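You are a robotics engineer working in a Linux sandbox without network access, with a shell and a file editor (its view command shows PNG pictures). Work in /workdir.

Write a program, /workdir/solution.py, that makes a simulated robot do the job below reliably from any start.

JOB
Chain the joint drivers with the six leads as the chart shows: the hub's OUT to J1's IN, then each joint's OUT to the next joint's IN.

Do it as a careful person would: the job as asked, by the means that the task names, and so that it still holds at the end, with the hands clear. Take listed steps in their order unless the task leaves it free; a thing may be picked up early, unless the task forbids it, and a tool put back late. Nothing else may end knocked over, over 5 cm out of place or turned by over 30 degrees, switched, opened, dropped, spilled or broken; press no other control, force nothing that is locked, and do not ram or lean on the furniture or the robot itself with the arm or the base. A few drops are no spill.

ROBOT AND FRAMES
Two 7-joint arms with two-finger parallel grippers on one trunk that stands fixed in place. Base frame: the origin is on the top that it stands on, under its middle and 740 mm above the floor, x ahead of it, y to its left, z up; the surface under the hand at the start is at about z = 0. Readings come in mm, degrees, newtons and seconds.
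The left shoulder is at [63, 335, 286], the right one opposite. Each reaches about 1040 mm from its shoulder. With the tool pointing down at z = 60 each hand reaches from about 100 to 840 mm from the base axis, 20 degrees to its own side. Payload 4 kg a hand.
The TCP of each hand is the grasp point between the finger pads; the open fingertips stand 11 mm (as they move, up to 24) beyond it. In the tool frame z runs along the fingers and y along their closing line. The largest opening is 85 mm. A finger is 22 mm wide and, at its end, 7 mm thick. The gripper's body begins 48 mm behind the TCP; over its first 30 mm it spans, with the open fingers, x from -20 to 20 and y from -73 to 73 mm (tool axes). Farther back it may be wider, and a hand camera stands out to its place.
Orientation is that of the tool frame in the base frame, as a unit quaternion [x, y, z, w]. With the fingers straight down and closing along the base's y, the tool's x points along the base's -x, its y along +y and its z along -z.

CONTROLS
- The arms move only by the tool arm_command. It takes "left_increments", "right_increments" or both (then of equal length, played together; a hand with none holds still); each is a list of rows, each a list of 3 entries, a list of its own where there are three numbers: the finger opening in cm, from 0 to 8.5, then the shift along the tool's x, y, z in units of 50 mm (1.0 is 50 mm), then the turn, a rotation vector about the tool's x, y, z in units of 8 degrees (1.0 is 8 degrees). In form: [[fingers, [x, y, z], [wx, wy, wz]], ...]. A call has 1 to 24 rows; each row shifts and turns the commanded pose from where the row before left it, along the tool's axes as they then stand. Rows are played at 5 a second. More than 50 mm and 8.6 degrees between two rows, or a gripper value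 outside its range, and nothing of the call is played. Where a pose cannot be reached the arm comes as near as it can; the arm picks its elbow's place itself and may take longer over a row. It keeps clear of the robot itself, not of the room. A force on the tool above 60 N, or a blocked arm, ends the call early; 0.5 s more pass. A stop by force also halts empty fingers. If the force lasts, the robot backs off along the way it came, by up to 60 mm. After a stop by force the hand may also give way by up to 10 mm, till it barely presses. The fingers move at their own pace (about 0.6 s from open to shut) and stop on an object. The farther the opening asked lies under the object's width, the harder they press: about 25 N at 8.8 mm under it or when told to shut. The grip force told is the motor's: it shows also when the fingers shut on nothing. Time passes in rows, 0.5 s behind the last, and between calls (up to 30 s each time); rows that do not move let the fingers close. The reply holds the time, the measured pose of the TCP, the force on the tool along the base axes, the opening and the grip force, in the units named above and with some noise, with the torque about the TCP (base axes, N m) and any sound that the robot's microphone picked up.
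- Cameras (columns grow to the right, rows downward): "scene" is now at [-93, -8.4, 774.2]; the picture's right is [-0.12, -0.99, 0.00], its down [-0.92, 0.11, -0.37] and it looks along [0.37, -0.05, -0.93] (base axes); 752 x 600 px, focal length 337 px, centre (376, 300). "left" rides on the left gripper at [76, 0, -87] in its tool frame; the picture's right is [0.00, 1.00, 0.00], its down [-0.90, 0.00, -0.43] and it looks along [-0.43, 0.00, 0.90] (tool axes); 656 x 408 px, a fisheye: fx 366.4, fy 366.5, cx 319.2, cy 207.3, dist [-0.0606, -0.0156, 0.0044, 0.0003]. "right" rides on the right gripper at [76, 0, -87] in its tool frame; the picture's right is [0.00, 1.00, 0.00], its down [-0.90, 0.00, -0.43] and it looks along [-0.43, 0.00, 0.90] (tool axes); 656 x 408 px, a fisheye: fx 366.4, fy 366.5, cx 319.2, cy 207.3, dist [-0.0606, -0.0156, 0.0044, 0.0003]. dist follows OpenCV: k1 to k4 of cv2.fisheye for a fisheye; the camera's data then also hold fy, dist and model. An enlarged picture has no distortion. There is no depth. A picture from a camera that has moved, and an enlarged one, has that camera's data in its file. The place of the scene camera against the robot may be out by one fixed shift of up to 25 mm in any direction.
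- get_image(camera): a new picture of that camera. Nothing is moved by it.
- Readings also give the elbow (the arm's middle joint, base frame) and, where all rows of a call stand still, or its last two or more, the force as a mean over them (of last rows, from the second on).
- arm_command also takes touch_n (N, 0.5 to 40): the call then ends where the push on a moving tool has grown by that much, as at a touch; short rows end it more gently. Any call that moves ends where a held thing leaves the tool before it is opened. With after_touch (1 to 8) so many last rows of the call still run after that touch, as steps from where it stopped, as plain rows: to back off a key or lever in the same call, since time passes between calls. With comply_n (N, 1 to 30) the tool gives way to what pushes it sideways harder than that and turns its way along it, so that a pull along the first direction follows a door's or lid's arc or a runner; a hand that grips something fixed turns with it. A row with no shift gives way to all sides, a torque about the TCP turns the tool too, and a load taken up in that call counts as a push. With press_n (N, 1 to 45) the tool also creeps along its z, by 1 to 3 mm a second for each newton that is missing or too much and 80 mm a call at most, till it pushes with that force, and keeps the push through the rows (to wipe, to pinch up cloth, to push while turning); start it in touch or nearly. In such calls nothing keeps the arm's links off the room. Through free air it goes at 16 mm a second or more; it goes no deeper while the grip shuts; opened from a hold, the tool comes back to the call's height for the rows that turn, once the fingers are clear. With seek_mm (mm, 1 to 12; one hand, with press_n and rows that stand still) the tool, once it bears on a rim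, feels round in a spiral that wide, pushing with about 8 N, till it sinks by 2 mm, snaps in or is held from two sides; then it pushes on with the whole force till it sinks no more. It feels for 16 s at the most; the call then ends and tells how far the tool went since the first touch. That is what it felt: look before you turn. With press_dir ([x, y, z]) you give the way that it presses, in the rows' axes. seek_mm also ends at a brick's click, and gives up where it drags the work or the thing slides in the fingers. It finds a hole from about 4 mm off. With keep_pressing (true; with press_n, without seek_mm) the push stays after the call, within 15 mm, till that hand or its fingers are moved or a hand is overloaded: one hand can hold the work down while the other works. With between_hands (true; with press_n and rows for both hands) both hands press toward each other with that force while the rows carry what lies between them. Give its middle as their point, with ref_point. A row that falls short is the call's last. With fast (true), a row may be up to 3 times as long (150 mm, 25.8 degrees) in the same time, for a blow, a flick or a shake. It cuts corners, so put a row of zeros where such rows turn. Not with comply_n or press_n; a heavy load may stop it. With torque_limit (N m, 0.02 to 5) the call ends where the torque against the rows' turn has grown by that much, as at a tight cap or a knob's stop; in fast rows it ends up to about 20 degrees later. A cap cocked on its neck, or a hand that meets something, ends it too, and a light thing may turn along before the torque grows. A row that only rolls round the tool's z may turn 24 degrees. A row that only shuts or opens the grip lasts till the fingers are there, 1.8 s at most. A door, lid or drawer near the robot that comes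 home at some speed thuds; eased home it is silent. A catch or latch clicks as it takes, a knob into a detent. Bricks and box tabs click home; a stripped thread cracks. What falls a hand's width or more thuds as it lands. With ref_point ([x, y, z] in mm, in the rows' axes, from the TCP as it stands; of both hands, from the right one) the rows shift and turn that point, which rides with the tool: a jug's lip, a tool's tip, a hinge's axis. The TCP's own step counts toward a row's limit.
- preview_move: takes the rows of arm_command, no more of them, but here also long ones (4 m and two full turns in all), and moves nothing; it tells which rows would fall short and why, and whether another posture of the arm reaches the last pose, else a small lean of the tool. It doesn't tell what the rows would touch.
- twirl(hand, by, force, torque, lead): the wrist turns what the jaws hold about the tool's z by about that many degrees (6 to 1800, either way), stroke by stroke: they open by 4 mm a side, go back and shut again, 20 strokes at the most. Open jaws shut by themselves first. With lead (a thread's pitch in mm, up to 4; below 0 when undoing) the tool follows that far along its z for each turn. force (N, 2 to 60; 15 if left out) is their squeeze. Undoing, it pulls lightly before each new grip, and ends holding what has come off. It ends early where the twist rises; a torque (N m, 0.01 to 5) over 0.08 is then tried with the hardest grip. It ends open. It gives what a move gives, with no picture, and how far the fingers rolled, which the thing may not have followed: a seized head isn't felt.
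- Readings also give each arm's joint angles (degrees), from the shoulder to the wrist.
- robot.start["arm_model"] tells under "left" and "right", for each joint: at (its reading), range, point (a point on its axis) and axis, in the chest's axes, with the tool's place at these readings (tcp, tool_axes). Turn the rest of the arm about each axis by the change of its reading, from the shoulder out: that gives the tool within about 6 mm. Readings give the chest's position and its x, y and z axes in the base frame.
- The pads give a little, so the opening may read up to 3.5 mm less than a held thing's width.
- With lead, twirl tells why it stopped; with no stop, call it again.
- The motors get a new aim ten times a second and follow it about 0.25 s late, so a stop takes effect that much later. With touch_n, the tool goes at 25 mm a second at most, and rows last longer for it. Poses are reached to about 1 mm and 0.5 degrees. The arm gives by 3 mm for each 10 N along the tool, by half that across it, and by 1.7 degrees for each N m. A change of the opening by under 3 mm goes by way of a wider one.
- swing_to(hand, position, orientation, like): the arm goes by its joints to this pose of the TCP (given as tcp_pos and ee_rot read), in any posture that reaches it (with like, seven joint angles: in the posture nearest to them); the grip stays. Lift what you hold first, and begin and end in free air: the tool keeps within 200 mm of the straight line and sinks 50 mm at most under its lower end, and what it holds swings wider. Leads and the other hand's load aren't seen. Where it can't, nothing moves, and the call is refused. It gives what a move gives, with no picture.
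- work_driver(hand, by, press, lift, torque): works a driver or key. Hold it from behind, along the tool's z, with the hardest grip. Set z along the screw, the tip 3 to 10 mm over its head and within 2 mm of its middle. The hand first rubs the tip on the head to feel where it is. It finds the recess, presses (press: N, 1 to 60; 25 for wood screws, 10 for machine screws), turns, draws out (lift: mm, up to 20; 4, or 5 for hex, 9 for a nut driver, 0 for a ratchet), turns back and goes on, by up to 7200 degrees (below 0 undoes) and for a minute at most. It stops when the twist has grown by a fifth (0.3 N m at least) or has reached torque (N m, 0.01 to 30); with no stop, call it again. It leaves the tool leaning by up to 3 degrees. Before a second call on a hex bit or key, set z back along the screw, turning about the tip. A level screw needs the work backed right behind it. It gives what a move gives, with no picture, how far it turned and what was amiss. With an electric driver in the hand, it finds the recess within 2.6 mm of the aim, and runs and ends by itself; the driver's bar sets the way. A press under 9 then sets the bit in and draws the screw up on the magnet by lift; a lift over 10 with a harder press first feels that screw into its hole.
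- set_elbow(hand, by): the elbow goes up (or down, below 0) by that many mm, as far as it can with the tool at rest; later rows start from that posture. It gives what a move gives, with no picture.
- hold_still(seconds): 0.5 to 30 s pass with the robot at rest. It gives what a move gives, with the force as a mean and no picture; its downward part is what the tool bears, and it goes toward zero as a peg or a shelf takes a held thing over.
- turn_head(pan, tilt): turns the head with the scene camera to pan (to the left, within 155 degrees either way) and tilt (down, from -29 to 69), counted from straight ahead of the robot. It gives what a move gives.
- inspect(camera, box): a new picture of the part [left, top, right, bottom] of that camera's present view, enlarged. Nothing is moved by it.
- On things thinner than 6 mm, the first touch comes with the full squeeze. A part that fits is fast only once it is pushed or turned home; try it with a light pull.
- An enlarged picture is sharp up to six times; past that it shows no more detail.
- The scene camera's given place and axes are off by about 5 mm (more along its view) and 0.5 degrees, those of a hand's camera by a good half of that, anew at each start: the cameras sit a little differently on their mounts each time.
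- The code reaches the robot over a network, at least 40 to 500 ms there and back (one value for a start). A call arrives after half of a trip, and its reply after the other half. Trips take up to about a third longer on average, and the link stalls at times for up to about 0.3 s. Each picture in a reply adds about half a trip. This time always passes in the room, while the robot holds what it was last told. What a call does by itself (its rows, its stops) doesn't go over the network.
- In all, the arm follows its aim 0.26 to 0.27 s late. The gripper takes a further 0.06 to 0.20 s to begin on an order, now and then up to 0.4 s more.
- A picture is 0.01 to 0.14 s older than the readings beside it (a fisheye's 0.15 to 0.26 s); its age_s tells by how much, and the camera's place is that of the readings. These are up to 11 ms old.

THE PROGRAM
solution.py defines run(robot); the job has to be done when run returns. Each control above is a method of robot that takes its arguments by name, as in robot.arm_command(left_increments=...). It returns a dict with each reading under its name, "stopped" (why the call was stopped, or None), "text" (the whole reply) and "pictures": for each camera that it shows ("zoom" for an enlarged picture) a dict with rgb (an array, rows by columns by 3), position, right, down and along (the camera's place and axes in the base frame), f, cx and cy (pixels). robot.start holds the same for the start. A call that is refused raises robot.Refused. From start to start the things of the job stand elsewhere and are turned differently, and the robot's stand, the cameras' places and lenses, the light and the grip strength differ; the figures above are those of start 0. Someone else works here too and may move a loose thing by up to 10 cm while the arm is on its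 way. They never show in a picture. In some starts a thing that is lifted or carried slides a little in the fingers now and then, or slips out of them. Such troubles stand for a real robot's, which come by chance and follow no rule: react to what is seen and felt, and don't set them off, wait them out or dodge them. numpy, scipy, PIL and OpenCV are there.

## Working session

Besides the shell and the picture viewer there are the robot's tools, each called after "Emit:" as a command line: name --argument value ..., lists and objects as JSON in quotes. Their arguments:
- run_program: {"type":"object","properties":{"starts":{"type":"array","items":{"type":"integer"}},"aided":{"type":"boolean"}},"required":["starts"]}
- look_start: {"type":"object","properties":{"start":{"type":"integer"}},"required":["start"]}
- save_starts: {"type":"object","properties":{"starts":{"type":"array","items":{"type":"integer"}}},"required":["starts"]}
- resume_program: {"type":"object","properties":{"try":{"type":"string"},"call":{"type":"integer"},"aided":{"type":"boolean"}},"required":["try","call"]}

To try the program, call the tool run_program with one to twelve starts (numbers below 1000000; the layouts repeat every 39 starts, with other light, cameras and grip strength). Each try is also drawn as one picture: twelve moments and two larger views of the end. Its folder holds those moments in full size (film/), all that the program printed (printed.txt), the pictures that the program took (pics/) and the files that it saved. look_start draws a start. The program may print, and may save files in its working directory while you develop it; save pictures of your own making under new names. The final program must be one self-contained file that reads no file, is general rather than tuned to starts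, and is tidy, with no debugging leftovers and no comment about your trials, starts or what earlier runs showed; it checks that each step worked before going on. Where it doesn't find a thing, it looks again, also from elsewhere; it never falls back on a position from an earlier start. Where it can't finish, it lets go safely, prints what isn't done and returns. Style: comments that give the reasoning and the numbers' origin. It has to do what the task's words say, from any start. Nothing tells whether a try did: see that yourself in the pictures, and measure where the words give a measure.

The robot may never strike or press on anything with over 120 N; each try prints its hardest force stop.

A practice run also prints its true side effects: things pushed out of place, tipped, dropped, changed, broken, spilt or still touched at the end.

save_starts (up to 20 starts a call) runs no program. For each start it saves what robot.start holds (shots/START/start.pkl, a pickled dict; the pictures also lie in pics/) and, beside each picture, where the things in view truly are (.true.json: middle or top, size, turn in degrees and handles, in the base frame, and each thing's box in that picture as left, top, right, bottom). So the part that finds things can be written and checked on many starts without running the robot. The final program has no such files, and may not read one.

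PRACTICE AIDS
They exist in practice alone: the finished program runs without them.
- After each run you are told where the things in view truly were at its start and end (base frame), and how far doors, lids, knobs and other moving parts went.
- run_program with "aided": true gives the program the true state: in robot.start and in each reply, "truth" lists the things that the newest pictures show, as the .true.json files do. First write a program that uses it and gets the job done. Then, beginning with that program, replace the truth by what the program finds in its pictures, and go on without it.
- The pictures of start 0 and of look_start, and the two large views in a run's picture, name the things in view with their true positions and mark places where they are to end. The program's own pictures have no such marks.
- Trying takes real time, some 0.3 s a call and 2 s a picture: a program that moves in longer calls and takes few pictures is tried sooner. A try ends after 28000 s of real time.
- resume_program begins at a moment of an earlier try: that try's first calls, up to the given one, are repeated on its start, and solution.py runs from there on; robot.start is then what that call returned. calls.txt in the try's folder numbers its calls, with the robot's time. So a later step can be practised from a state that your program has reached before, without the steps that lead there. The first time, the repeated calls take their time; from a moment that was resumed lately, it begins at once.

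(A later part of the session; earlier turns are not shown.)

Emit:
run_program --starts '[43,47,48,49,52,99,26,113,29,38,71,40]'

```text
start 43: the program ran to its end; ended at 1725 s after 1017 calls; force stops 0; side effects: none; picture: runs/027_start43/film.png
truly, at the start (base frame, mm): red lead middle [52.0, 291.0, 3.0]; red plug middle [159.0, 273.0, 7.0], turned -113.0 degrees; red plug middle [139.0, 225.0, 7.0], turned -113.0 degrees; white lead middle [11.0, 174.0, 3.0]; white plug middle [119.0, 176.0, 7.0], turned -104.0 degrees; white plug middle [107.0, 125.0, 7.0], turned -104.0 degrees; blue lead middle [56.0, 10.0, 3.0]; blue plug middle [147.0, 69.0, 7.0], turned -71.0 degrees; blue plug middle [164.0, 20.0, 7.0], turned -71.0 degrees; yellow lead middle [2.0, -49.0, 4.0]; yellow plug middle [108.0, -21.0, 7.0], turned -87.0 degrees; yellow plug middle [107.0, -73.0, 7.0], turned -89.0 degrees; green lead middle [55.0, -176.0, 3.0]; green plug middle [158.0, -147.0, 7.0], turned -85.0 degrees; green plug middle [163.0, -199.0, 7.0], turned -85.0 degrees; purple lead middle [-27.0, -241.0, 3.0]
truly, at the end (base frame, mm): red lead middle [248.0, 9.0, 62.0]; red plug middle [304.0, -71.0, 21.0], turned 142.0 degrees; red plug middle [307.0, -22.0, 11.0], turned -160.0 degrees; white lead middle [110.0, 171.0, 23.0]; white plug middle [207.0, 248.0, 40.0], turned -90.0 degrees; white plug middle [207.0, 94.0, 40.0], turned -90.0 degrees; blue lead middle [106.0, 118.0, 21.0]; blue plug middle [207.0, 180.0, 40.0], turned -90.0 degrees; blue plug middle [207.0, 58.0, 40.0], turned -90.0 degrees; yellow lead middle [120.0, 33.0, 24.0]; yellow plug middle [207.0, 144.0, 40.0], turned -90.0 degrees; yellow plug middle [207.0,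 -78.0, 40.0], turned -90.0 degrees; green lead middle [107.0, -46.0, 20.0]; green plug middle [207.0, 8.0, 40.0], turned -90.0 degrees; green plug middle [207.0, -113.0, 40.0], turned -92.0 degrees; purple lead middle [120.0, -139.0, 25.0]
Stopped: no loose red plug can be found
Not plugged: J5 OUT, J6 IN
seated 10 pops 1 t 1724 insert:11 plug_in:21 put_down:8 fetch:2 slide_out:3 tried 21

start 47: the program ran to its end; ended at 850 s after 592 calls; force stops 0; side effects: none; picture: runs/027_start47/film.png
truly, at the start (base frame, mm): red lead middle [65.0, 200.0, 3.0]; red plug middle [156.0, 259.0, 7.0], turned -71.0 degrees; red plug middle [173.0, 210.0, 7.0], turned -71.0 degrees; white lead middle [-47.0, 115.0, 3.0]; white plug middle [54.0, 154.0, 7.0], turned -83.0 degrees; white plug middle [60.0, 102.0, 7.0], turned -83.0 degrees; blue lead middle [-10.0, 25.0, 3.0]; blue plug middle [92.0, 61.0, 7.0], turned -84.0 degrees; blue plug middle [97.0, 9.0, 7.0], turned -84.0 degrees; yellow lead middle [31.0, -91.0, 3.0]; yellow plug middle [108.0, -29.0, 7.0], turned -73.0 degrees; yellow plug middle [147.0, -74.0, 7.0], turned -72.0 degrees; green lead middle [25.0, -139.0, 5.0]; green plug middle [133.0, -152.0, 7.0], turned -108.0 degrees; green plug middle [118.0, -189.0, 7.0], turned -107.0 degrees; purple lead middle [52.0, -330.0, 3.0]
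truly, at the end (base frame, mm): red lead middle [107.0, -226.0, 19.0]; red plug middle [207.0, -164.0, 41.0], turned -90.0 degrees; red plug middle [207.0, -286.0, 40.0], turned -90.0 degrees; white lead middle [110.0, 171.0, 22.0]; white plug middle [207.0, 248.0, 40.0], turned -90.0 degrees; white plug middle [207.0, 94.0, 40.0], turned -90.0 degrees; blue lead middle [106.0, 117.0, 21.0]; blue plug middle [207.0, 180.0, 40.0], turned -90.0 degrees; blue plug middle [207.0, 58.0, 40.0], turned -90.0 degrees; yellow lead middle [119.0, 33.0, 26.0]; yellow plug middle [207.0, 144.0, 40.0], turned -90.0 degrees; yellow plug middle [207.0, -78.0, 40.0], turned -90.0 degrees; green lead middle [107.0, -53.0, 21.0]; green plug middle [207.0, 8.0, 40.0], turned -90.0 degrees; green plug middle [207.0, -114.0, 40.0], turned -90.0 degrees; purple lead middle [119.0, -139.0, 28.0]
The chain is complete.
seated 12 pops 0 t 849 insert:12 plug_in:17 put_down:5 fetch:1 tried 17

start 48: the program ran to its end; ended at 1516 s after 913 calls; force stops 0; side effects: none; picture: runs/027_start48/film.png
truly, at the start (base frame, mm): red lead middle [-85.0, 176.0, 3.0]; red plug middle [22.0, 195.0, 7.0], turned -93.0 degrees; red plug middle [19.0, 143.0, 7.0], turned -94.0 degrees; white lead middle [31.0, 133.0, 3.0]; white plug middle [135.0, 165.0, 7.0], turned -87.0 degrees; white plug middle [138.0, 113.0, 7.0], turned -87.0 degrees; blue lead middle [47.0, 28.0, 4.0]; blue plug middle [146.0, 74.0, 7.0], turned -79.0 degrees; blue plug middle [156.0, 23.0, 7.0], turned -82.0 degrees; yellow lead middle [30.0, -38.0, 4.0]; yellow plug middle [135.0, -14.0, 7.0], turned -93.0 degrees; yellow plug middle [135.0, -66.0, 7.0], turned -89.0 degrees; green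 lead middle [42.0, -149.0, 3.0]; green plug middle [151.0, -145.0, 7.0], turned -102.0 degrees; green plug middle [139.0, -196.0, 7.0], turned -102.0 degrees; purple lead middle [59.0, -317.0, 3.0]
truly, at the end (base frame, mm): red lead middle [51.0, -259.0, 3.0]; red plug middle [75.0, -132.0, 7.0], turned -41.0 degrees; red plug middle [186.0, -280.0, 7.0], turned -87.0 degrees; white lead middle [110.0, 171.0, 20.0]; white plug middle [207.0, 248.0, 40.0], turned -90.0 degrees; white plug middle [207.0, 94.0, 40.0], turned -90.0 degrees; blue lead middle [108.0, 115.0, 18.0]; blue plug middle [206.0, 181.0, 40.0], turned -92.0 degrees; blue plug middle [207.0, 58.0, 40.0], turned -90.0 degrees; yellow lead middle [124.0, 28.0, 22.0]; yellow plug middle [206.0, 145.0, 41.0], turned -92.0 degrees; yellow plug middle [207.0, -78.0, 40.0], turned -91.0 degrees; green lead middle [107.0, -53.0, 21.0]; green plug middle [207.0, 8.0, 40.0], turned -90.0 degrees; green plug middle [207.0, -114.0, 40.0], turned -90.0 degrees; purple lead middle [119.0, -139.0, 27.0]
Stopped: dev time limit
Not plugged: J5 OUT, J6 IN
seated 10 pops 2 t 1515 insert:14 plug_in:29 put_down:8 fetch:3 start_over:2 slide_out:5 tried 30

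start 49: the program ran to its end; ended at 1303 s after 738 calls; force stops 0; side effects: none; picture: runs/027_start49/film.png
truly, at the start (base frame, mm): red lead middle [15.0, 230.0, 3.0]; red plug middle [120.0, 254.0, 7.0], turned -91.0 degrees; red plug middle [120.0, 202.0, 7.0], turned -91.0 degrees; white lead middle [-16.0, 51.0, 3.0]; white plug middle [69.0, 118.0, 7.0], turned -66.0 degrees; white plug middle [90.0, 71.0, 7.0], turned -66.0 degrees; blue lead middle [71.0, 50.0, 8.0]; blue plug middle [175.0, 66.0, 7.0], turned -93.0 degrees; blue plug middle [173.0, 14.0, 7.0], turned -93.0 degrees; yellow lead middle [70.0, -60.0, 3.0]; yellow plug middle [176.0, -83.0, 7.0], turned -116.0 degrees; yellow plug middle [153.0, -130.0, 7.0], turned -116.0 degrees; green lead middle [-15.0, -187.0, 3.0]; green plug middle [93.0, -182.0, 7.0], turned -102.0 degrees; green plug middle [83.0, -233.0, 7.0], turned -102.0 degrees; purple lead middle [52.0, -342.0, 3.0]
truly, at the end (base frame, mm): red lead middle [108.0, -267.0, 21.0]; red plug middle [207.0, -214.0, 40.0], turned -90.0 degrees; red plug middle [207.0, -336.0, 41.0], turned -90.0 degrees; white lead middle [110.0, 121.0, 21.0]; white plug middle [207.0, 198.0, 40.0], turned -90.0 degrees; white plug middle [207.0, 44.0, 40.0], turned -90.0 degrees; blue lead middle [107.0, 74.0, 23.0]; blue plug middle [207.0, 130.0, 40.0], turned -90.0 degrees; blue plug middle [207.0, 8.0, 40.0], turned -90.0 degrees; yellow lead middle [120.0, -17.0, 23.0]; yellow plug middle [207.0, 94.0, 40.0], turned -90.0 degrees; yellow plug middle [207.0, -128.0, 40.0], turned -90.0 degrees; green lead middle [107.0, -102.0, 21.0]; green plug middle [207.0, -42.0, 40.0], turned -90.0 degrees;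 green plug middle [207.0, -164.0, 40.0], turned -90.0 degrees; purple lead middle [119.0, -189.0, 25.0]
The chain is complete.
seated 12 pops 0 t 1302 insert:13 plug_in:25 slide_out:5 put_down:6 fetch:2 tried 25

start 52: the program ran to its end; ended at 842 s after 628 calls; force stops 0; side effects: none; picture: runs/027_start52/film.png
truly, at the start (base frame, mm): red lead middle [32.0, 277.0, 3.0]; red plug middle [140.0, 268.0, 7.0], turned -109.0 degrees; red plug middle [123.0, 219.0, 7.0], turned -109.0 degrees; white lead middle [42.0, 127.0, 3.0]; white plug middle [141.0, 173.0, 7.0], turned -79.0 degrees; white plug middle [150.0, 121.0, 7.0], turned -79.0 degrees; blue lead middle [-20.0, 43.0, 3.0]; blue plug middle [87.0, 63.0, 7.0], turned -93.0 degrees; blue plug middle [84.0, 11.0, 7.0], turned -93.0 degrees; yellow lead middle [52.0, -35.0, 3.0]; yellow plug middle [154.0, 9.0, 7.0], turned -85.0 degrees; yellow plug middle [158.0, -43.0, 7.0], turned -85.0 degrees; green lead middle [60.0, -193.0, 3.0]; green plug middle [142.0, -122.0, 7.0], turned -63.0 degrees; green plug middle [165.0, -169.0, 7.0], turned -64.0 degrees; purple lead middle [17.0, -255.0, 4.0]
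truly, at the end (base frame, mm): red lead middle [108.0, -226.0, 19.0]; red plug middle [207.0, -164.0, 40.0], turned -90.0 degrees; red plug middle [207.0, -286.0, 40.0], turned -90.0 degrees; white lead middle [110.0, 171.0, 21.0]; white plug middle [207.0, 248.0, 40.0], turned -90.0 degrees; white plug middle [207.0, 94.0, 40.0], turned -90.0 degrees; blue lead middle [106.0, 117.0, 21.0]; blue plug middle [207.0, 180.0, 40.0], turned -89.0 degrees; blue plug middle [207.0, 58.0, 40.0], turned -90.0 degrees; yellow lead middle [119.0, 30.0, 25.0]; yellow plug middle [207.0, 144.0, 40.0], turned -90.0 degrees; yellow plug middle [207.0, -78.0, 40.0], turned -90.0 degrees; green lead middle [107.0, -52.0, 21.0]; green plug middle [207.0, 8.0, 40.0], turned -90.0 degrees; green plug middle [207.0, -114.0, 40.0], turned -90.0 degrees; purple lead middle [119.0, -139.0, 26.0]
The chain is complete.
seated 12 pops 0 t 841 insert:12 plug_in:18 put_down:6 fetch:1 slide_out:1 tried 18

start 99: the program ran to its end; ended at 1524 s after 984 calls; force stops 0; side effects: none; picture: runs/027_start99/film.png
truly, at the start (base frame, mm): red lead middle [62.0, 138.0, 3.0]; red plug middle [132.0, 221.0, 7.0], turned -54.0 degrees; red plug middle [162.0, 179.0, 7.0], turned -54.0 degrees; white lead middle [-19.0, 47.0, 3.0]; white plug middle [88.0, 65.0, 7.0], turned -95.0 degrees; white plug middle [84.0, 14.0, 7.0], turned -95.0 degrees; blue lead middle [34.0, -111.0, 4.0]; blue plug middle [106.0, -31.0, 7.0], turned -53.0 degrees; blue plug middle [136.0, -73.0, 7.0], turned -58.0 degrees; yellow lead middle [66.0, -163.0, 4.0]; yellow plug middle [173.0, -137.0, 7.0], turned -86.0 degrees; yellow plug middle [168.0, -186.0, 7.0], turned -91.0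 degrees; green lead middle [60.0, -249.0, 3.0]; green plug middle [168.0, -233.0, 7.0], turned -93.0 degrees; green plug middle [161.0, -284.0, 7.0], turned -98.0 degrees; purple lead middle [60.0, -397.0, 3.0]
truly, at the end (base frame, mm): red lead middle [61.0, 138.0, 3.0]; red plug middle [132.0, 221.0, 7.0], turned -54.0 degrees; red plug middle [162.0, 179.0, 7.0], turned -54.0 degrees; white lead middle [110.0, 71.0, 21.0]; white plug middle [207.0, 148.0, 40.0], turned -90.0 degrees; white plug middle [207.0, -6.0, 40.0], turned -90.0 degrees; blue lead middle [107.0, 20.0, 19.0]; blue plug middle [207.0, 80.0, 40.0], turned -90.0 degrees; blue plug middle [206.0, -41.0, 40.0], turned -93.0 degrees; yellow lead middle [10.0, -107.0, 6.0]; yellow plug middle [111.0, -95.0, 7.0], turned 90.0 degrees; yellow plug middle [102.0, -68.0, 7.0], turned 134.0 degrees; green lead middle [60.0, -249.0, 3.0]; green plug middle [168.0, -233.0, 7.0], turned -93.0 degrees; green plug middle [161.0, -284.0, 7.0], turned -98.0 degrees; purple lead middle [60.0, -397.0, 3.0]
Stopped: dev time limit
Not plugged: J2 OUT, J3 IN, J3 OUT, J4 IN, J4 OUT, J5 IN, J5 OUT, J6 IN
seated 4 pops 1 t 1523 put_down:19 plug_in:30 insert:7 slide_out:5 fetch:1 start_over:1 tried 31

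start 26: the program ran to its end; ended at 1083 s after 724 calls; force stops 0; side effects: none; picture: runs/027_start26/film.png
truly, at the start (base frame, mm): red lead middle [-2.0, 260.0, 3.0]; red plug middle [107.0, 259.0, 7.0], turned -104.0 degrees; red plug middle [94.0, 209.0, 7.0], turned -104.0 degrees; white lead middle [47.0, 103.0, 3.0]; white plug middle [142.0, 155.0, 7.0], turned -75.0 degrees; white plug middle [155.0, 105.0, 7.0], turned -75.0 degrees; blue lead middle [40.0, 35.0, 4.0]; blue plug middle [146.0, 63.0, 7.0], turned -88.0 degrees; blue plug middle [144.0, 11.0, 7.0], turned -91.0 degrees; yellow lead middle [12.0, -20.0, 4.0]; yellow plug middle [115.0, -38.0, 7.0], turned -114.0 degrees; yellow plug middle [103.0, -84.0, 7.0], turned -113.0 degrees; green lead middle [24.0, -170.0, 3.0]; green plug middle [125.0, -129.0, 7.0], turned -82.0 degrees; green plug middle [132.0, -181.0, 7.0], turned -82.0 degrees; purple lead middle [61.0, -298.0, 3.0]
truly, at the end (base frame, mm): red lead middle [108.0, -227.0, 19.0]; red plug middle [207.0, -164.0, 40.0], turned -90.0 degrees; red plug middle [207.0, -286.0, 40.0], turned -90.0 degrees; white lead middle [110.0, 174.0, 20.0]; white plug middle [207.0, 248.0, 40.0], turned -90.0 degrees; white plug middle [207.0, 94.0, 40.0], turned -90.0 degrees; blue lead middle [119.0, 118.0, 23.0]; blue plug middle [207.0, 180.0, 40.0], turned -90.0 degrees; blue plug middle [207.0, 58.0, 40.0], turned -90.0 degrees; yellow lead middle [120.0, 38.0, 25.0]; yellow plug middle [207.0, 144.0, 40.0], turned -90.0 degrees; yellow plug middle [207.0, -78.0, 40.0], turned -90.0 degrees; green lead middle [107.0, -53.0, 21.0]; green plug middle [207.0, 8.0, 40.0], turned -90.0 degrees;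 green plug middle [207.0, -114.0, 40.0], turned -90.0 degrees; purple lead middle [119.0, -139.0, 27.0]
The chain is complete.
seated 12 pops 1 t 1082 insert:13 plug_in:20 put_down:6 fetch:2 slide_out:2 start_over:1 tried 20

start 113: the program ran to its end; ended at 1524 s after 1145 calls; force stops 0; side effects: none; picture: runs/027_start113/film.png
truly, at the start (base frame, mm): red lead middle [27.0, 213.0, 3.0]; red plug middle [135.0, 217.0, 7.0], turned -102.0 degrees; red plug middle [125.0, 166.0, 7.0], turned -102.0 degrees; white lead middle [18.0, 57.0, 3.0]; white plug middle [110.0, 114.0, 7.0], turned -73.0 degrees; white plug middle [126.0, 64.0, 7.0], turned -73.0 degrees; blue lead middle [-15.0, -33.0, 3.0]; blue plug middle [94.0, -40.0, 7.0], turned -80.0 degrees; yellow lead middle [73.0, -76.0, 3.0]; yellow plug middle [180.0, -47.0, 7.0], turned -96.0 degrees; yellow plug middle [175.0, -98.0, 7.0], turned -96.0 degrees; green lead middle [37.0, -149.0, 3.0]; green plug middle [145.0, -161.0, 7.0], turned -111.0 degrees; green plug middle [126.0, -210.0, 7.0], turned -111.0 degrees; purple lead middle [66.0, -266.0, 3.0]; purple plug middle [173.0, -284.0, 7.0], turned -113.0 degrees
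truly, at the end (base frame, mm): red lead middle [74.0, -254.0, 8.0]; red plug middle [167.0, -284.0, 7.0], turned -126.0 degrees; red plug middle [172.0, -258.0, 13.0], turned -75.0 degrees; white lead middle [110.0, 121.0, 21.0]; white plug middle [207.0, 198.0, 40.0], turned -90.0 degrees; white plug middle [207.0, 44.0, 40.0], turned -90.0 degrees; blue lead middle [106.0, 69.0, 21.0]; blue plug middle [207.0, 130.0, 40.0], turned -90.0 degrees; blue plug middle [207.0, 8.0, 40.0], turned -90.0 degrees; yellow lead middle [121.0, -20.0, 24.0]; yellow plug middle [207.0, 94.0, 40.0], turned -90.0 degrees; yellow plug middle [207.0, -128.0, 40.0], turned -90.0 degrees; green lead middle [107.0, -103.0, 20.0]; green plug middle [207.0, -42.0, 40.0], turned -90.0 degrees; green plug middle [207.0, -164.0, 40.0], turned -90.0 degrees; purple lead middle [121.0, -187.0, 22.0]
Stopped: dev time limit
Not plugged: J5 OUT, J6 IN
seated 10 pops 1 t 1523 insert:11 plug_in:28 put_down:15 slide_out:3 fetch:2 start_over:1 tried 28

start 29: the program ran to its end; ended at 1324 s after 740 calls; force stops 0; side effects: none; picture: runs/027_start29/film.png
truly, at the start (base frame, mm): red lead middle [35.0, 142.0, 3.0]; red plug middle [110.0, 221.0, 7.0], turned -57.0 degrees; red plug middle [138.0, 177.0, 7.0], turned -57.0 degrees; white lead middle [42.0, 67.0, 3.0]; white plug middle [139.0, 116.0, 7.0], turned -77.0 degrees; white plug middle [150.0, 65.0, 7.0], turned -77.0 degrees; blue lead middle [108.0, 10.0, 3.0]; blue plug middle [215.0, 27.0, 7.0], turned -94.0 degrees; blue plug middle [211.0, -25.0, 7.0], turned -98.0 degrees; yellow lead middle [105.0, -62.0, 3.0]; yellow plug middle [213.0, -84.0, 7.0], turned -113.0 degrees; yellow plug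 middle [187.0, -129.0, 7.0], turned -116.0 degrees; green lead middle [-10.0, -130.0, 3.0]; green plug middle [98.0, -118.0, 7.0], turned -98.0 degrees; green plug middle [91.0, -169.0, 7.0], turned -98.0 degrees; purple lead middle [51.0, -298.0, 3.0]
truly, at the end (base frame, mm): red lead middle [157.0, -276.0, 20.0]; red plug middle [257.0, -214.0, 41.0], turned -90.0 degrees; red plug middle [257.0, -336.0, 41.0], turned -90.0 degrees; white lead middle [160.0, 123.0, 19.0]; white plug middle [257.0, 198.0, 40.0], turned -90.0 degrees; white plug middle [257.0, 44.0, 40.0], turned -91.0 degrees; blue lead middle [157.0, 69.0, 21.0]; blue plug middle [257.0, 130.0, 40.0], turned -90.0 degrees; blue plug middle [257.0, 8.0, 40.0], turned -90.0 degrees; yellow lead middle [169.0, -15.0, 24.0]; yellow plug middle [257.0, 94.0, 40.0], turned -90.0 degrees; yellow plug middle [257.0, -128.0, 40.0], turned -91.0 degrees; green lead middle [157.0, -102.0, 22.0]; green plug middle [257.0, -42.0, 40.0], turned -90.0 degrees; green plug middle [257.0, -164.0, 40.0], turned -90.0 degrees; purple lead middle [168.0, -189.0, 29.0]
The chain is complete.
seated 12 pops 2 t 1323 insert:14 plug_in:18 fetch:3 start_over:2 slide_out:2 put_down:1 tried 18

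start 38: the program ran to its end; ended at 946 s after 614 calls; force stops 0; side effects: none; picture: runs/027_start38/film.png
truly, at the start (base frame, mm): red lead middle [69.0, 227.0, 3.0]; red plug middle [174.0, 257.0, 7.0], turned -88.0 degrees; red plug middle [176.0, 205.0, 7.0], turned -88.0 degrees; white lead middle [26.0, 142.0, 3.0]; white plug middle [129.0, 110.0, 7.0], turned -121.0 degrees; white plug middle [102.0, 65.0, 7.0], turned -121.0 degrees; blue lead middle [93.0, -14.0, 3.0]; blue plug middle [190.0, 35.0, 7.0], turned -77.0 degrees; blue plug middle [202.0, -15.0, 7.0], turned -77.0 degrees; yellow lead middle [53.0, -93.0, 4.0]; yellow plug middle [157.0, -61.0, 7.0], turned -85.0 degrees; yellow plug middle [159.0, -115.0, 7.0], turned -89.0 degrees; green lead middle [110.0, -153.0, 3.0]; green plug middle [217.0, -160.0, 7.0], turned -112.0 degrees; green plug middle [203.0, -211.0, 7.0], turned -108.0 degrees; purple lead middle [93.0, -302.0, 3.0]
truly, at the end (base frame, mm): red lead middle [158.0, -277.0, 19.0]; red plug middle [257.0, -214.0, 40.0], turned -90.0 degrees; red plug middle [257.0, -336.0, 40.0], turned -90.0 degrees; white lead middle [160.0, 120.0, 20.0]; white plug middle [257.0, 198.0, 40.0], turned -90.0 degrees; white plug middle [257.0, 44.0, 40.0], turned -90.0 degrees; blue lead middle [157.0, 69.0, 21.0]; blue plug middle [257.0, 130.0, 40.0], turned -90.0 degrees; blue plug middle [257.0, 8.0, 40.0], turned -90.0 degrees; yellow lead middle [169.0, -16.0, 24.0]; yellow plug middle [257.0, 94.0, 40.0], turned -89.0 degrees; yellow plug middle [257.0, -128.0, 40.0], turned -90.0 degrees; green lead middle [157.0, -103.0, 21.0]; green plug middle [257.0, -42.0, 40.0], turned -90.0 degrees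; green plug middle [257.0, -164.0, 40.0], turned -90.0 degrees; purple lead middle [169.0, -189.0, 27.0]
The chain is complete.
seated 12 pops 2 t 945 insert:14 plug_in:13 slide_out:1 fetch:3 start_over:2 put_down:1 tried 13

start 71: the program ran to its end; ended at 930 s after 549 calls; force stops 0; side effects: none; picture: runs/027_start71/film.png
truly, at the start (base frame, mm): red lead middle [96.0, 158.0, 3.0]; red plug middle [181.0, 226.0, 7.0], turned -65.0 degrees; red plug middle [203.0, 179.0, 7.0], turned -65.0 degrees; white lead middle [111.0, 57.0, 3.0]; white plug middle [204.0, 113.0, 7.0], turned -73.0 degrees; white plug middle [219.0, 64.0, 7.0], turned -73.0 degrees; blue lead middle [38.0, -23.0, 3.0]; blue plug middle [139.0, 18.0, 7.0], turned -82.0 degrees; blue plug middle [146.0, -34.0, 7.0], turned -82.0 degrees; yellow lead middle [31.0, -118.0, 3.0]; yellow plug middle [137.0, -94.0, 7.0], turned -91.0 degrees; yellow plug middle [136.0, -146.0, 7.0], turned -91.0 degrees; green lead middle [100.0, -189.0, 3.0]; green plug middle [203.0, -151.0, 7.0], turned -87.0 degrees; green plug middle [205.0, -203.0, 7.0], turned -87.0 degrees; purple lead middle [69.0, -374.0, 3.0]
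truly, at the end (base frame, mm): red lead middle [157.0, -277.0, 20.0]; red plug middle [257.0, -214.0, 40.0], turned -90.0 degrees; red plug middle [257.0, -336.0, 40.0], turned -90.0 degrees; white lead middle [160.0, 121.0, 20.0]; white plug middle [257.0, 198.0, 40.0], turned -90.0 degrees; white plug middle [257.0, 44.0, 40.0], turned -90.0 degrees; blue lead middle [157.0, 67.0, 20.0]; blue plug middle [257.0, 130.0, 40.0], turned -89.0 degrees; blue plug middle [257.0, 8.0, 40.0], turned -90.0 degrees; yellow lead middle [170.0, -16.0, 24.0]; yellow plug middle [257.0, 94.0, 40.0], turned -90.0 degrees; yellow plug middle [257.0, -128.0, 40.0], turned -90.0 degrees; green lead middle [157.0, -106.0, 22.0]; green plug middle [257.0, -42.0, 40.0], turned -90.0 degrees; green plug middle [257.0, -164.0, 41.0], turned -90.0 degrees; purple lead middle [169.0, -189.0, 26.0]
The chain is complete.
seated 12 pops 2 t 929 insert:14 plug_in:14 fetch:3 start_over:2 put_down:1 slide_out:1 tried 14

start 40: the program ran to its end; ended at 1226 s after 714 calls; force stops 0; side effects: none; picture: runs/027_start40/film.png
truly, at the start (base frame, mm): red lead middle [68.0, 183.0, 3.0]; red plug middle [166.0, 230.0, 7.0], turned -78.0 degrees; red plug middle [177.0, 179.0, 7.0], turned -78.0 degrees; white lead middle [21.0, 41.0, 3.0]; white plug middle [106.0, 108.0, 7.0], turned -66.0 degrees; white plug middle [127.0, 60.0, 7.0], turned -66.0 degrees; blue lead middle [105.0, -26.0, 4.0]; blue plug middle [187.0, 38.0, 7.0], turned -71.0 degrees; blue plug middle [217.0, -8.0, 7.0], turned -69.0 degrees; yellow lead middle [89.0, -57.0, 4.0]; yellow plug middle [199.0, -53.0, 7.0], turned -98.0 degrees; yellow plug middle [186.0, -104.0, 7.0],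 turned -103.0 degrees; green lead middle [-29.0, -141.0, 3.0]; green plug middle [76.0, -113.0, 7.0], turned -89.0 degrees; green plug middle [77.0, -165.0, 7.0], turned -89.0 degrees; purple lead middle [113.0, -314.0, 3.0]
truly, at the end (base frame, mm): red lead middle [157.0, -277.0, 19.0]; red plug middle [257.0, -214.0, 39.0], turned -90.0 degrees; red plug middle [257.0, -336.0, 41.0], turned -90.0 degrees; white lead middle [160.0, 120.0, 21.0]; white plug middle [257.0, 198.0, 40.0], turned -90.0 degrees; white plug middle [257.0, 44.0, 40.0], turned -90.0 degrees; blue lead middle [157.0, 69.0, 20.0]; blue plug middle [257.0, 130.0, 40.0], turned -90.0 degrees; blue plug middle [257.0, 8.0, 40.0], turned -90.0 degrees; yellow lead middle [170.0, -16.0, 24.0]; yellow plug middle [257.0, 94.0, 40.0], turned -90.0 degrees; yellow plug middle [257.0, -128.0, 40.0], turned -90.0 degrees; green lead middle [157.0, -103.0, 21.0]; green plug middle [257.0, -42.0, 40.0], turned -90.0 degrees; green plug middle [257.0, -164.0, 40.0], turned -90.0 degrees; purple lead middle [170.0, -188.0, 24.0]
The chain is complete.
seated 12 pops 2 t 1226 insert:14 plug_in:18 slide_out:6 put_down:3 fetch:3 start_over:2 tried 18
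```

```bash
cd /workdir && mkdir -p bak/src_027 && cp src/* bak/src_027/ 2>/dev/null; ls; wc -l src/*.py; cat build.sh; cat sm.py | head -60
```

```text
bak
build.sh
cam.py
ed.py
ends.py
lg.sh
lib0.py
lib1.py
main.py
mo.py
pics
runs
shots
sm.py
solution.py
src
start0
tmp
   77 src/dev.py
   99 src/p1_head.py
  464 src/p2_see.py
  291 src/p3_arm.py
  694 src/p4_job.py
 1625 total
#!/bin/bash
cd /workdir
cat src/p1_head.py src/p2_see.py src/p3_arm.py src/p4_job.py > main.py
if [ "$1" = final ]; then cp main.py solution.py; else
(cat main.py; echo; echo "DEV_TRACE='plug_in locate plan pick insert put_down proud push_home measure_row slide_out look_closely fetch ease_in start_over take_hold'.split(); DEV_LIMIT=${LIMIT:-850}"; cat src/dev.py; [ -n "$1" ] && cat $1) > solution.py; fi
python3 -c "compile(open('solution.py').read(),'s','exec')"
import sys,re
# one line per attempt
for run in sys.argv[1].split(','):
    lo=int(sys.argv[2]) if len(sys.argv)>2 else 0; hi=int(sys.argv[3]) if len(sys.argv)>3 else 999
    print('==',run); cur=None; out=[]; t=0; n=0
    for i,l in enumerate(open(f'runs/{run}/dev.log')):
        m=re.match(r'\s+#(\d+) t(\d+)',l)
        if m: n,t=m.groups()
        if l.startswith(('> plug_in','> start_over')): cur=[f'{len(out)} L{i+1} #{n} t{t}'+' START-OVER'*('over' in l)]; out.append(cur)
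        if cur is None: continue
        if l.startswith('> pick'):
            m=re.search(r'M\((\S+) (\w)\w+ (\w+)\((\S+?)\.\d,(\S+?)\.\d,\d+,h(\S+?)\.\d,s(\S+?)\) \(\'(\w+)\', \'(\w)\w+\'\) G\((\S+), (\S+), (\w)\w+, (\w)\w+\) (\w)',l); c,a,col,x,y,h,sc,b,p,bk,pi,rv,wd,d=m.groups()
            cur.append(f'{a} {col}({x},{y},h{h},{sc}) {b}{p} c{c} g{bk}/{pi}{"R" if rv=="T" else ""}{"" if wd=="T" else "n"} {"dir" if d=="T" else "stg"}')
        if l.startswith(('< pick False','< pick None')): cur.append('MISS')
        if l.startswith('< pick M') and ')+' in l: cur.append('high'+re.search(r'\)(\+\S+)',l).group(1))
        if l.startswith('< pick M') and d=='T' and l.strip().endswith('False)'): cur.append('->stg')
        if l.startswith('< ease_in'): cur.append('EASE' if 'True' in l else 'EASE-FAIL')
        if l.startswith('< look_closely None'): cur.append('NOTSEEN')
        if l.startswith('< slide_out'): m=re.search(r'\w+\((\S+?)\.\d,(\S+?)\.\d',l[18:]); cur.append(f'slide({m.group(1)},{m.group(2)})')
        if l.startswith('> put_down'): cur.append('ROLL' if 'roll' in l else 'put')
        if l.startswith('> fetch'): cur.append('FETCH')
        if 'leant' in l: cur.append(f'LEANT#{n}')
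        if l.startswith('PRINT Stop') or 'Traceback' in l: cur.append(l.strip())
        if l.startswith('> push_home'): cur.append('PUSH')
        if l.startswith('< proud None'): cur.append('GONE')
        if l.startswith('< insert'): cur.append('in' if 'True' in l else 'NOT-IN')
        if 'heard: pop' in l: cur.append(f'POP#{n}')
        if 'left the tool' in l: cur.append(f'slip#{n}')
        if 'changed by as' in l: cur.append(f'touch#{n}')
        if 'passed its limit' in l: cur.append(f'FORCE#{n}')
        if 'seek_mm' in l: cur.append('seek')
        if re.search(r't\d+ swing',l): cur.append('~')
    for c in out[lo:hi]: print(' '.join(c))
```

```bash
cd /workdir && cat src/p1_head.py && cat src/p3_arm.py
```

```text
"""Chain the joint drivers: HUB OUT to J1 IN, then each joint's OUT to the next one's IN.

The scene camera reads the labels on the boxes. The hand cameras measure the sockets and
the plugs. Each plug is gripped from above, carried over the leads that are already in,
and pushed into its socket until it snaps. Lengths are in mm, angles in degrees, and
places in the base frame, whose z = 0 is the bench.
"""
from collections import namedtuple
from itertools import combinations, dropwhile, product

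import cv2
import numpy as np
from scipy.optimize import linear_sum_assignment
from scipy.spatial.transform import Rotation

# The chart, top to bottom. A socket is (box, port).
BOXES = ["HUB", "J1", "J2", "J3", "J4", "J5", "J6"]
LINKS = [((a, "OUT"), (b, "IN")) for a, b in zip(BOXES, BOXES[1:])]

# The boxes, as measured in the hand cameras' pictures. IN lies left of a driver's middle
# and OUT right of it; the hub's one socket is in its middle.
BOX_PITCH, BOX_TOP = 86.0, 68.0
SOCKET_Z, SOCKET_ASIDE = 40.0, 18.0
SOCKET_SIZE = (14.0, 11.0)
LABEL_BEHIND_FACE = 42.0

# A plug, measured likewise. Its origin is the middle of the body's front, which meets the
# box when the plug is home. x points out through the metal nose. Each part is
# (rear x, front x, rear half width, front half width, rear half height, front half height).
NOSE = (0.0, 12.0, 6.0, 6.0, 4.5, 4.5)
BODY = (-24.0, 0.0, 7.4, 7.4, 6.2, 6.2)
BOOT = (-34.0, -24.0, 2.8, 4.4, 2.0, 3.0)
TAIL = (-42.0, -34.0, 2.0, 2.0, 1.0, 1.0)
LYING_Z, REAR = 6.7, 24

# The gripper: half a finger's width, how far the tips stand beyond the TCP when the fingers
# are nearly shut, and where the camera sees the seam between the shut pads end.
PAD_HALF, TIP, SEAM_END = 11.0, 23.5, 21.5
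# The hand camera's given place in tool axes, and its line of sight to that end.
CAMERA = np.array([76.0, 0.0, -87.0])
SIGHT = (PAD_HALF, 0.0, SEAM_END) - CAMERA
# Wide enough to pass a plug with 3.5 mm to spare, narrow enough to fit between two sockets' plugs.
OPENING = 22.0

# The head's mast stands on the origin: a round foot, a flat bracket that juts out over the
# bench (two opposite corners), and the pole. The arms stand on round feet too.
FOOT_RADIUS, MAST_RADIUS = 50.0, 28.0
BRACKET = ((-30.0, -34.0, 88.0), (76.0, 34.0, 107.0))
FEET = ((0.0, 0.0, 0.0), (60.0, 330.0, 0.0), (60.0, -330.0, 0.0))

# Colours as (log red/green, log blue/green), less the same for the bench's wood, which
# takes out brightness and colour cast. Each runs from its palest look to its deepest.
COLOURS = {
    "wood": ((-0.01, 0.02), (0.14, -0.11)),
    "orange": ((0.33, -0.35), (1.00, -1.20)),
    "red": ((0.38, 0.20), (1.30, 0.10)),
    "white": ((-0.12, 0.20), (-0.24, 0.36)),
    "blue": ((-0.42, 0.58), (-0.85, 1.10)),
    "yellow": ((-0.10, -0.30), (-0.05, -1.30)),
    "green": ((-0.45, -0.03), (-1.20, -0.45)),
    "purple": ((0.10, 0.65), (0.40, 1.20)),
}
LEADS = [name for name in COLOURS if name not in ("wood", "orange")]

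# The print on the boxes' tops, 2 mm to a character: HUB, J, and the digits 1 to 6.
FONT = """
###..###.###..###.#######. .....###. .###. ..#####.. .#####.. ...#####. ########. ..####..
###..###.###..###.######## .....###. ####. .#######. #######. ..######. ########. .######.
###..###.###..###.###..### .....###. ####. .#######. ######## ..######. ########. ########
###..###.###..###.###..### .....###. ####. ####.#### ###..### ..######. ###...... ###..###
###..###.###..###.###..### .....###. ####. ####.#### ##...### ..######. ###...... ###..##.
###..###.###..###.###..### .....###. .###. ####.#### ....#### .#######. #######.. ###.....
########.###..###.#######. .....###. .###. .....###. ...####. .###.###. ########. ######..
########.###..###.######.. .....###. .###. .....###. ...####. .##..###. ####.###. #######.
########.###..###.#######. .....###. .###. ....####. ...##### .##..###. .#...###. ########
###..###.###..###.###..### ###..###. .###. ...####.. ....#### ###..###. .....###. ###..###
###..###.###..###.###..### ###..###. .###. ...###... ###..### ###..###. ###..###. ###..###
###..###.###..###.###..### ###..###. .###. ..###.... ###..### ######### ###..###. ###..###
###..###.###..###.###..### ###..###. .###. .####.... ###..### ######### ###..###. ###..###
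###..###.########.######## ########. .###. .####.... ######## ######### ########. ########
###..###.########.######## .#######. .###. ######### #######. .....###. ########. #######.
###..###..######..#######. .######.. .###. ######### .######. .....###. .######.. .######.
"""

Plug = namedtuple("Plug", "colour x y z heading score")


def turn(axis, degrees):
    return Rotation.from_euler(axis, degrees, degrees=True).as_matrix()


def wrap(degrees):
    return (degrees + 180.0) % 360.0 - 180.0


def place(plug):
    return np.array([plug.x, plug.y, plug.z])


# ---------------------------------------------------------------------------- moving

class GaveUp(Exception):
    """The job can't go on; the message says why."""


# With all angles zero the fingers point down and close along y. Pitch leans the wrist ahead.
Pose = namedtuple("Pose", "point yaw pitch roll", defaults=[0.0])
DOWN = np.diag([-1.0, 1.0, -1.0])


def tool_axes(pose):
    return turn("ZXY", [pose.yaw, pose.roll, pose.pitch]) @ DOWN


def pose_of(point, axes):
    yaw, roll, pitch = Rotation.from_matrix(axes @ DOWN).as_euler("ZXY", degrees=True)
    return Pose(point, yaw, pitch, roll)


def pivoted(pose, plug, axis, degrees):
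    """The pose turned about one of a plug's axes through the tip of its nose."""
    own, tip = turn("z", plug.heading), on_plug(plug, [NOSE[1], 0.0, 0.0])
    matrix = own @ turn(axis, degrees) @ own.T
    return pose_of(tip + matrix @ (pose.point - tip), matrix @ tool_axes(pose))


def shifted(pose, by):
    return pose._replace(point=np.add(pose.point, by))


def drawn_back(pose, mm):
    return shifted(pose, -mm * tool_axes(pose)[:, 2])


class Arm:
    """One arm with its gripper and camera.

    Rows count from the commanded pose, not the measured one, so that pose is kept as the aim.
    """

    def __init__(self, job, hand):
        self.job, self.hand = job, hand
        self.side = 1 if hand == "left" else -1
        self.opening = 85.0
        self.camera_error = np.zeros(3)
        self.aim = self.point, self.axes
        model = job.robot.start["arm_model"][hand]
        joints = np.array(model["point"], float)
        self.shoulder = joints[1] + job.robot.start["chest position"]
        self.wrist_length = np.linalg.norm(model["tcp"] - joints[5])

    def reading(self, name):
        return np.array(self.job.readings[f"{self.hand}_{name}"], float)

    @property
    def point(self):
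        return self.reading("tcp_pos")

    @property
    def axes(self):
        return Rotation.from_quat(self.reading("ee_rot")).as_matrix()

    @property
    def width(self):
        return float(self.reading("grip_width"))

    @property
    def pose(self):
        return pose_of(*self.aim)

    def unwound(self, yaw):
        """The last joint can't pass its stop, which lies a quarter turn toward the other arm."""
        return wrap(yaw - 90 * self.side) + 90 * self.side

    def may_reach(self, pose, margin=0.0):
        """A first sieve, by what the robot's previews allow.

        The elbow's range leaves 250 to 731 mm from shoulder to wrist. The camera has to stay
        100 mm from the other arm's first axis, the gripper and the wrist 117 mm.
        """
        wrist, *parts = pose.point + np.array(
            [(0, 0, -self.wrist_length), (54, 0, -122), (0, 0, -106), (0, 0, -250)]) @ tool_axes(pose).T
        room = np.linalg.norm((parts - self.shoulder * (1, -1, 1))[:, :2], axis=1) - (100, 117, 117)
        return 250 + margin < np.linalg.norm(wrist - self.shoulder) < 731 - margin and room.min() > margin

    def steps(self, path, step, swing):
        """Poses along straight lines from the aim through the path, at most so many mm and degrees apart."""
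        for start, goal in zip([self.pose, *path], path):
            a, b = (np.array([*p.point, self.unwound(p.yaw), p.pitch, p.roll]) for p in (start, goal))
            count = int(max(np.linalg.norm(b[:3] - a[:3]) / step, np.linalg.norm(b[3:] - a[3:]) / swing)) + 1
            for between in np.linspace(a, b, count + 1)[1:]:
                yield Pose(between[:3], *between[3:])

    def rows(self, path, step, swing):
        rows, (point, axes) = [], self.aim
        for pose in self.steps(path, step, swing):
            twist = Rotation.from_matrix(axes.T @ tool_axes(pose)).as_rotvec(degrees=True)
            rows.append([self.opening / 10, ((pose.point - point) @ axes / 50).tolist(), (twist / 8).tolist()])
            point, axes = pose.point, tool_axes(pose)
        return rows

    def still(self, count):
        return [[self.opening / 10, [0.0] * 3, [0.0] * 3]] * count

    def play(self, rows, **options):
        """Play rows, 24 to a call. False if something stopped them."""
        for first in range(0, len(rows), 24):
            if self.job.call("arm_command", **{f"{self.hand}_increments": rows[first:first + 24]},
                             **options)["stopped"]:
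                self.aim = self.point, self.axes
                return False
        return True

    def allows(self, *path):
        """Whether the path is clear of the room, which the robot doesn't know, and within its reach."""
        if not all(is_clear(pose, self.job.row) for pose in self.steps(path, 25, 20)):
            return False
        rows = self.rows(path, 2000, 100)
        return "fall short" not in self.job.robot.preview_move(**{f"{self.hand}_increments": rows})["text"]

    def route(self, *path):
        """The poses to pass on the way to a path, or None if there is no way.

        Close to the mast or the other arm the hand has no room to turn, so it may have to go by the middle.
        """
        middle = (240, self.side * np.clip(self.side * path[0].point[1], -170, 60), 170)
        for way in ([], [self.pose._replace(point=middle), path[0]._replace(point=middle)]):
            if self.allows(*way, *path):
                return way
        return None

    def go(self, *path, step=35, **options):
        """Move through the poses. True if the hand got to the last one."""
        point, axes = np.array(path[-1].point, float), tool_axes(path[-1])

        def arrived():
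            # Poses are reached to 1 mm and 0.5 degrees.
            twist = np.degrees(Rotation.from_matrix(self.axes.T @ axes).magnitude())
            return np.linalg.norm(self.point - point) < 1.8 and twist < 1.2

        for _ in range(2):
            if not self.play(self.rows(path, step, 7) + self.still(1), **options):
                return False
            if arrived() or self.play(self.still(1)) and arrived():
                self.aim = point, axes
                return True
            # The hand isn't just late: the aim has gone astray.
            self.aim, path = (self.point, self.axes), path[-1:]
        return np.linalg.norm(self.point - point) < 4

    def press(self, direction, newtons, seconds, path=(), **options):
        """Creep along a direction of the base frame till the hand pushes with this force, then ease off.

        The push is kept up while the hand goes through the path.
        """
        way = (direction @ self.axes).tolist()
        self.play(self.still(round(5 * seconds)) + self.rows(path, 4, 2), press_n=newtons, press_dir=way, **options)
        # The arm is springy: at 22 N its aim lies 15 mm beyond the hand, and would stay there.
        self.play(self.still(6), press_n=1.5, press_dir=way)
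        self.aim = self.point, self.axes

    def fingers(self, opening):
        self.opening = opening
        self.play(self.still(4))

    def rise(self, z):
        if self.point[2] < z - 5:
            self.go(shifted(self.pose, [0, 0, z - self.point[2]]))

    def swing(self, pose, like):
        """Change posture in free air. False if the robot refuses."""
        try:
            self.job.call("swing_to", hand=self.hand, position=[float(v) for v in pose.point], like=like,
                          orientation=Rotation.from_matrix(tool_axes(pose)).as_quat().tolist())
        except self.job.robot.Refused:
            return False
        self.aim = self.point, self.axes
        return np.linalg.norm(self.point - pose.point) < 20

    def park(self):
        """Out to the arm's own side, clear of the other arm and of the scene camera's view."""
        # A swing may sink by 50 mm, and the chart is 270 mm tall. It bulges toward the wall
        # behind the chart, unless the hand is first drawn in as close to the shoulder as it will end.
        self.rise(200)
        outward = (self.point - self.shoulder) * (1, 1, 0)
        x, y, _ = self.shoulder + outward * 370 / np.linalg.norm(outward)
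        self.go(Pose((max(x, 230), y, 380), 0, 0))
        return any(self.swing(Pose((x, 600 * self.side, 380), 90 * self.side, 0), [-45, 10, 0, 80, 0, 90, 135])
                   for x in (330, 260, 400))

    def unpark(self):
        """In front of the trunk, elbow up."""
        return any(self.swing(Pose((x, 0, 340), 0, 0), [60, 10, 0, 100, 0, 70, 120]) for x in (230, 280))

    def picture(self, around=None, size=120):
        """A picture from the hand's camera, whole or enlarged round a point."""
        picture = Picture(self.job.robot.get_image(camera=self.hand)["pictures"][self.hand], self.axes @ self.camera_error)
        return picture if around is None else self.job.enlarge(self.hand, picture, [around], size / 2)

    def calibrate(self):
        """Correct the camera's place by the look of the shut fingers; another place gives another background."""
        self.opening = 0.0
        for y in (0, -60, 60):
            self.go(Pose((200, y, 240), 0, 0))
            self.fingers(0.0)
            error = mount_error(self.picture(self.point + self.axes @ [PAD_HALF, 0, 5]), self.point, self.axes)
            if error is not None and np.linalg.norm(error) < 10:
                self.camera_error += error
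                return

    def finger_outlines(self):
        """For each finger, points round its pad and round its links."""
        inner = self.width / 2
        pad = [(x, y, z) for x in (-13, 13) for y in (inner - 2, inner + 16) for z in (TIP + 2, -30)]
        links = [(x, y, z) for x in (-22, 22) for y in (inner - 6, inner + 45) for z in (-13, -50)]
        return [self.point + np.multiply(part, (1, side, 1)) @ self.axes.T
                for part in (pad, links) for side in (-1, 1)]


def hand_points():
    """Points some 10 mm apart on the hand's outline, in tool axes."""
    # Pads, finger links, the gripper's body and the wrist as (half x, half y, z).
    sections = np.array([(11, 20, TIP), (11, 27, 15), (11, 27, -9), (19.5, 40, -14.5), (20, 60, -48),
                         (45, 60, -78), (45, 45, -130), (48, 48, -200), (48, 48, -360)])
    steps = np.linspace(-1, 1, 7)
    square = np.array([(a, b, 1) for a in steps for b in steps if 1 in (abs(a), abs(b))])
    rings = np.linspace(sections[:-1], sections[1:], 4).reshape(-1, 1, 3) * square
    camera = np.mgrid[50:101:12.5, -28:29:14, -112:-71:20].reshape(3, -1).T
    return np.vstack([rings.reshape(-1, 3), camera])


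def is_clear(pose, row, seated=(), opening=OPENING, outline=hand_points()):
    """Whether the hand there stays off the bench, the mast, the boxes, their plugs and the chart."""
    points = pose.point + outline @ tool_axes(pose).T
    x, y, z = points.T
    ahead, left, _ = row.local(points).T
    low, high = np.array(BRACKET)
    hits = [z < 0.5,
            np.hypot(x, y) < np.where(z < high[2], FOOT_RADIUS, MAST_RADIUS) + 5,
            ((points > low - 5) & (points < high + 5)).all(1),
            (ahead > -0.5) & (ahead < 65) & (np.abs(left) < 325) & (z < BOX_TOP + 1),
            # The chart stands 124 mm behind the boxes' fronts and leans back.
            (ahead > 110 + 0.45 * z) & (z < 290)]
    beside_plugs = (ahead > BOOT[0]) & (np.abs(z - SOCKET_Z) < 8)
    hits += [beside_plugs & (np.abs(left - row.aside(socket)) < 8 + (opening - OPENING) / 2) for socket in seated]
    return not np.any(hits)


class Grip(namedtuple("Grip", "back pitch reverse wide high", defaults=[False, 0.0])):
    """A way to hold a plug.

    back: how far behind its origin the fingertips close. pitch: how far the wrist leans toward its nose.
    reverse: whether the hand's camera is ahead of the fingers. wide: whether these come wide open.
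    high: by how much they were kept from coming all the way down.
    """

    @property
    def on_body(self):
        return 8 < self.back < 25

    @property
    def on_cable(self):
        return self.back > 25

    @property
    def opening(self):
        # A plug's place is known to about 3 mm, so the narrow opening is for where there is no more room.
        return (11.0 if self.on_cable else OPENING) + 10 * self.wide

    @property
    def awkwardness(self):
        return abs(self.pitch) / 10 + 3 * self.reverse + 1.5 * (not self.wide) + self.on_body * (self.back - 14) / 6

    def pose(self, plug):
        # Upright tips stop 5 mm over the bench and so pass over a 4 mm cable that lies there.
        # A leaning pad dips with one corner; the cable itself needs lower tips.
        height = max(1.5 if self.on_cable else 5.0, 2.0 + PAD_HALF * np.sin(np.radians(abs(self.pitch))))
        if self.back == REAR and 10 < self.pitch < 25:
            # Held this high, the plug can go home while the leaning fingers' links pass over the box's edge.
            height = 0.45 * self.pitch
        tips = on_plug(plug, [-self.back, 0.0, height + self.high - LYING_Z])
        pose = Pose(tips, plug.heading + 180, -self.pitch) if self.reverse else Pose(tips, plug.heading, self.pitch)
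        return drawn_back(pose, TIP)


# The grips that may suit a socket, the easiest first.
PUSHING_GRIPS = sorted((Grip(back, pitch, reverse) for back in (14, 17, REAR) for pitch in (0, 10, -10, 15, 22)
                        for reverse in (False, True)), key=lambda grip: grip.awkwardness)
```

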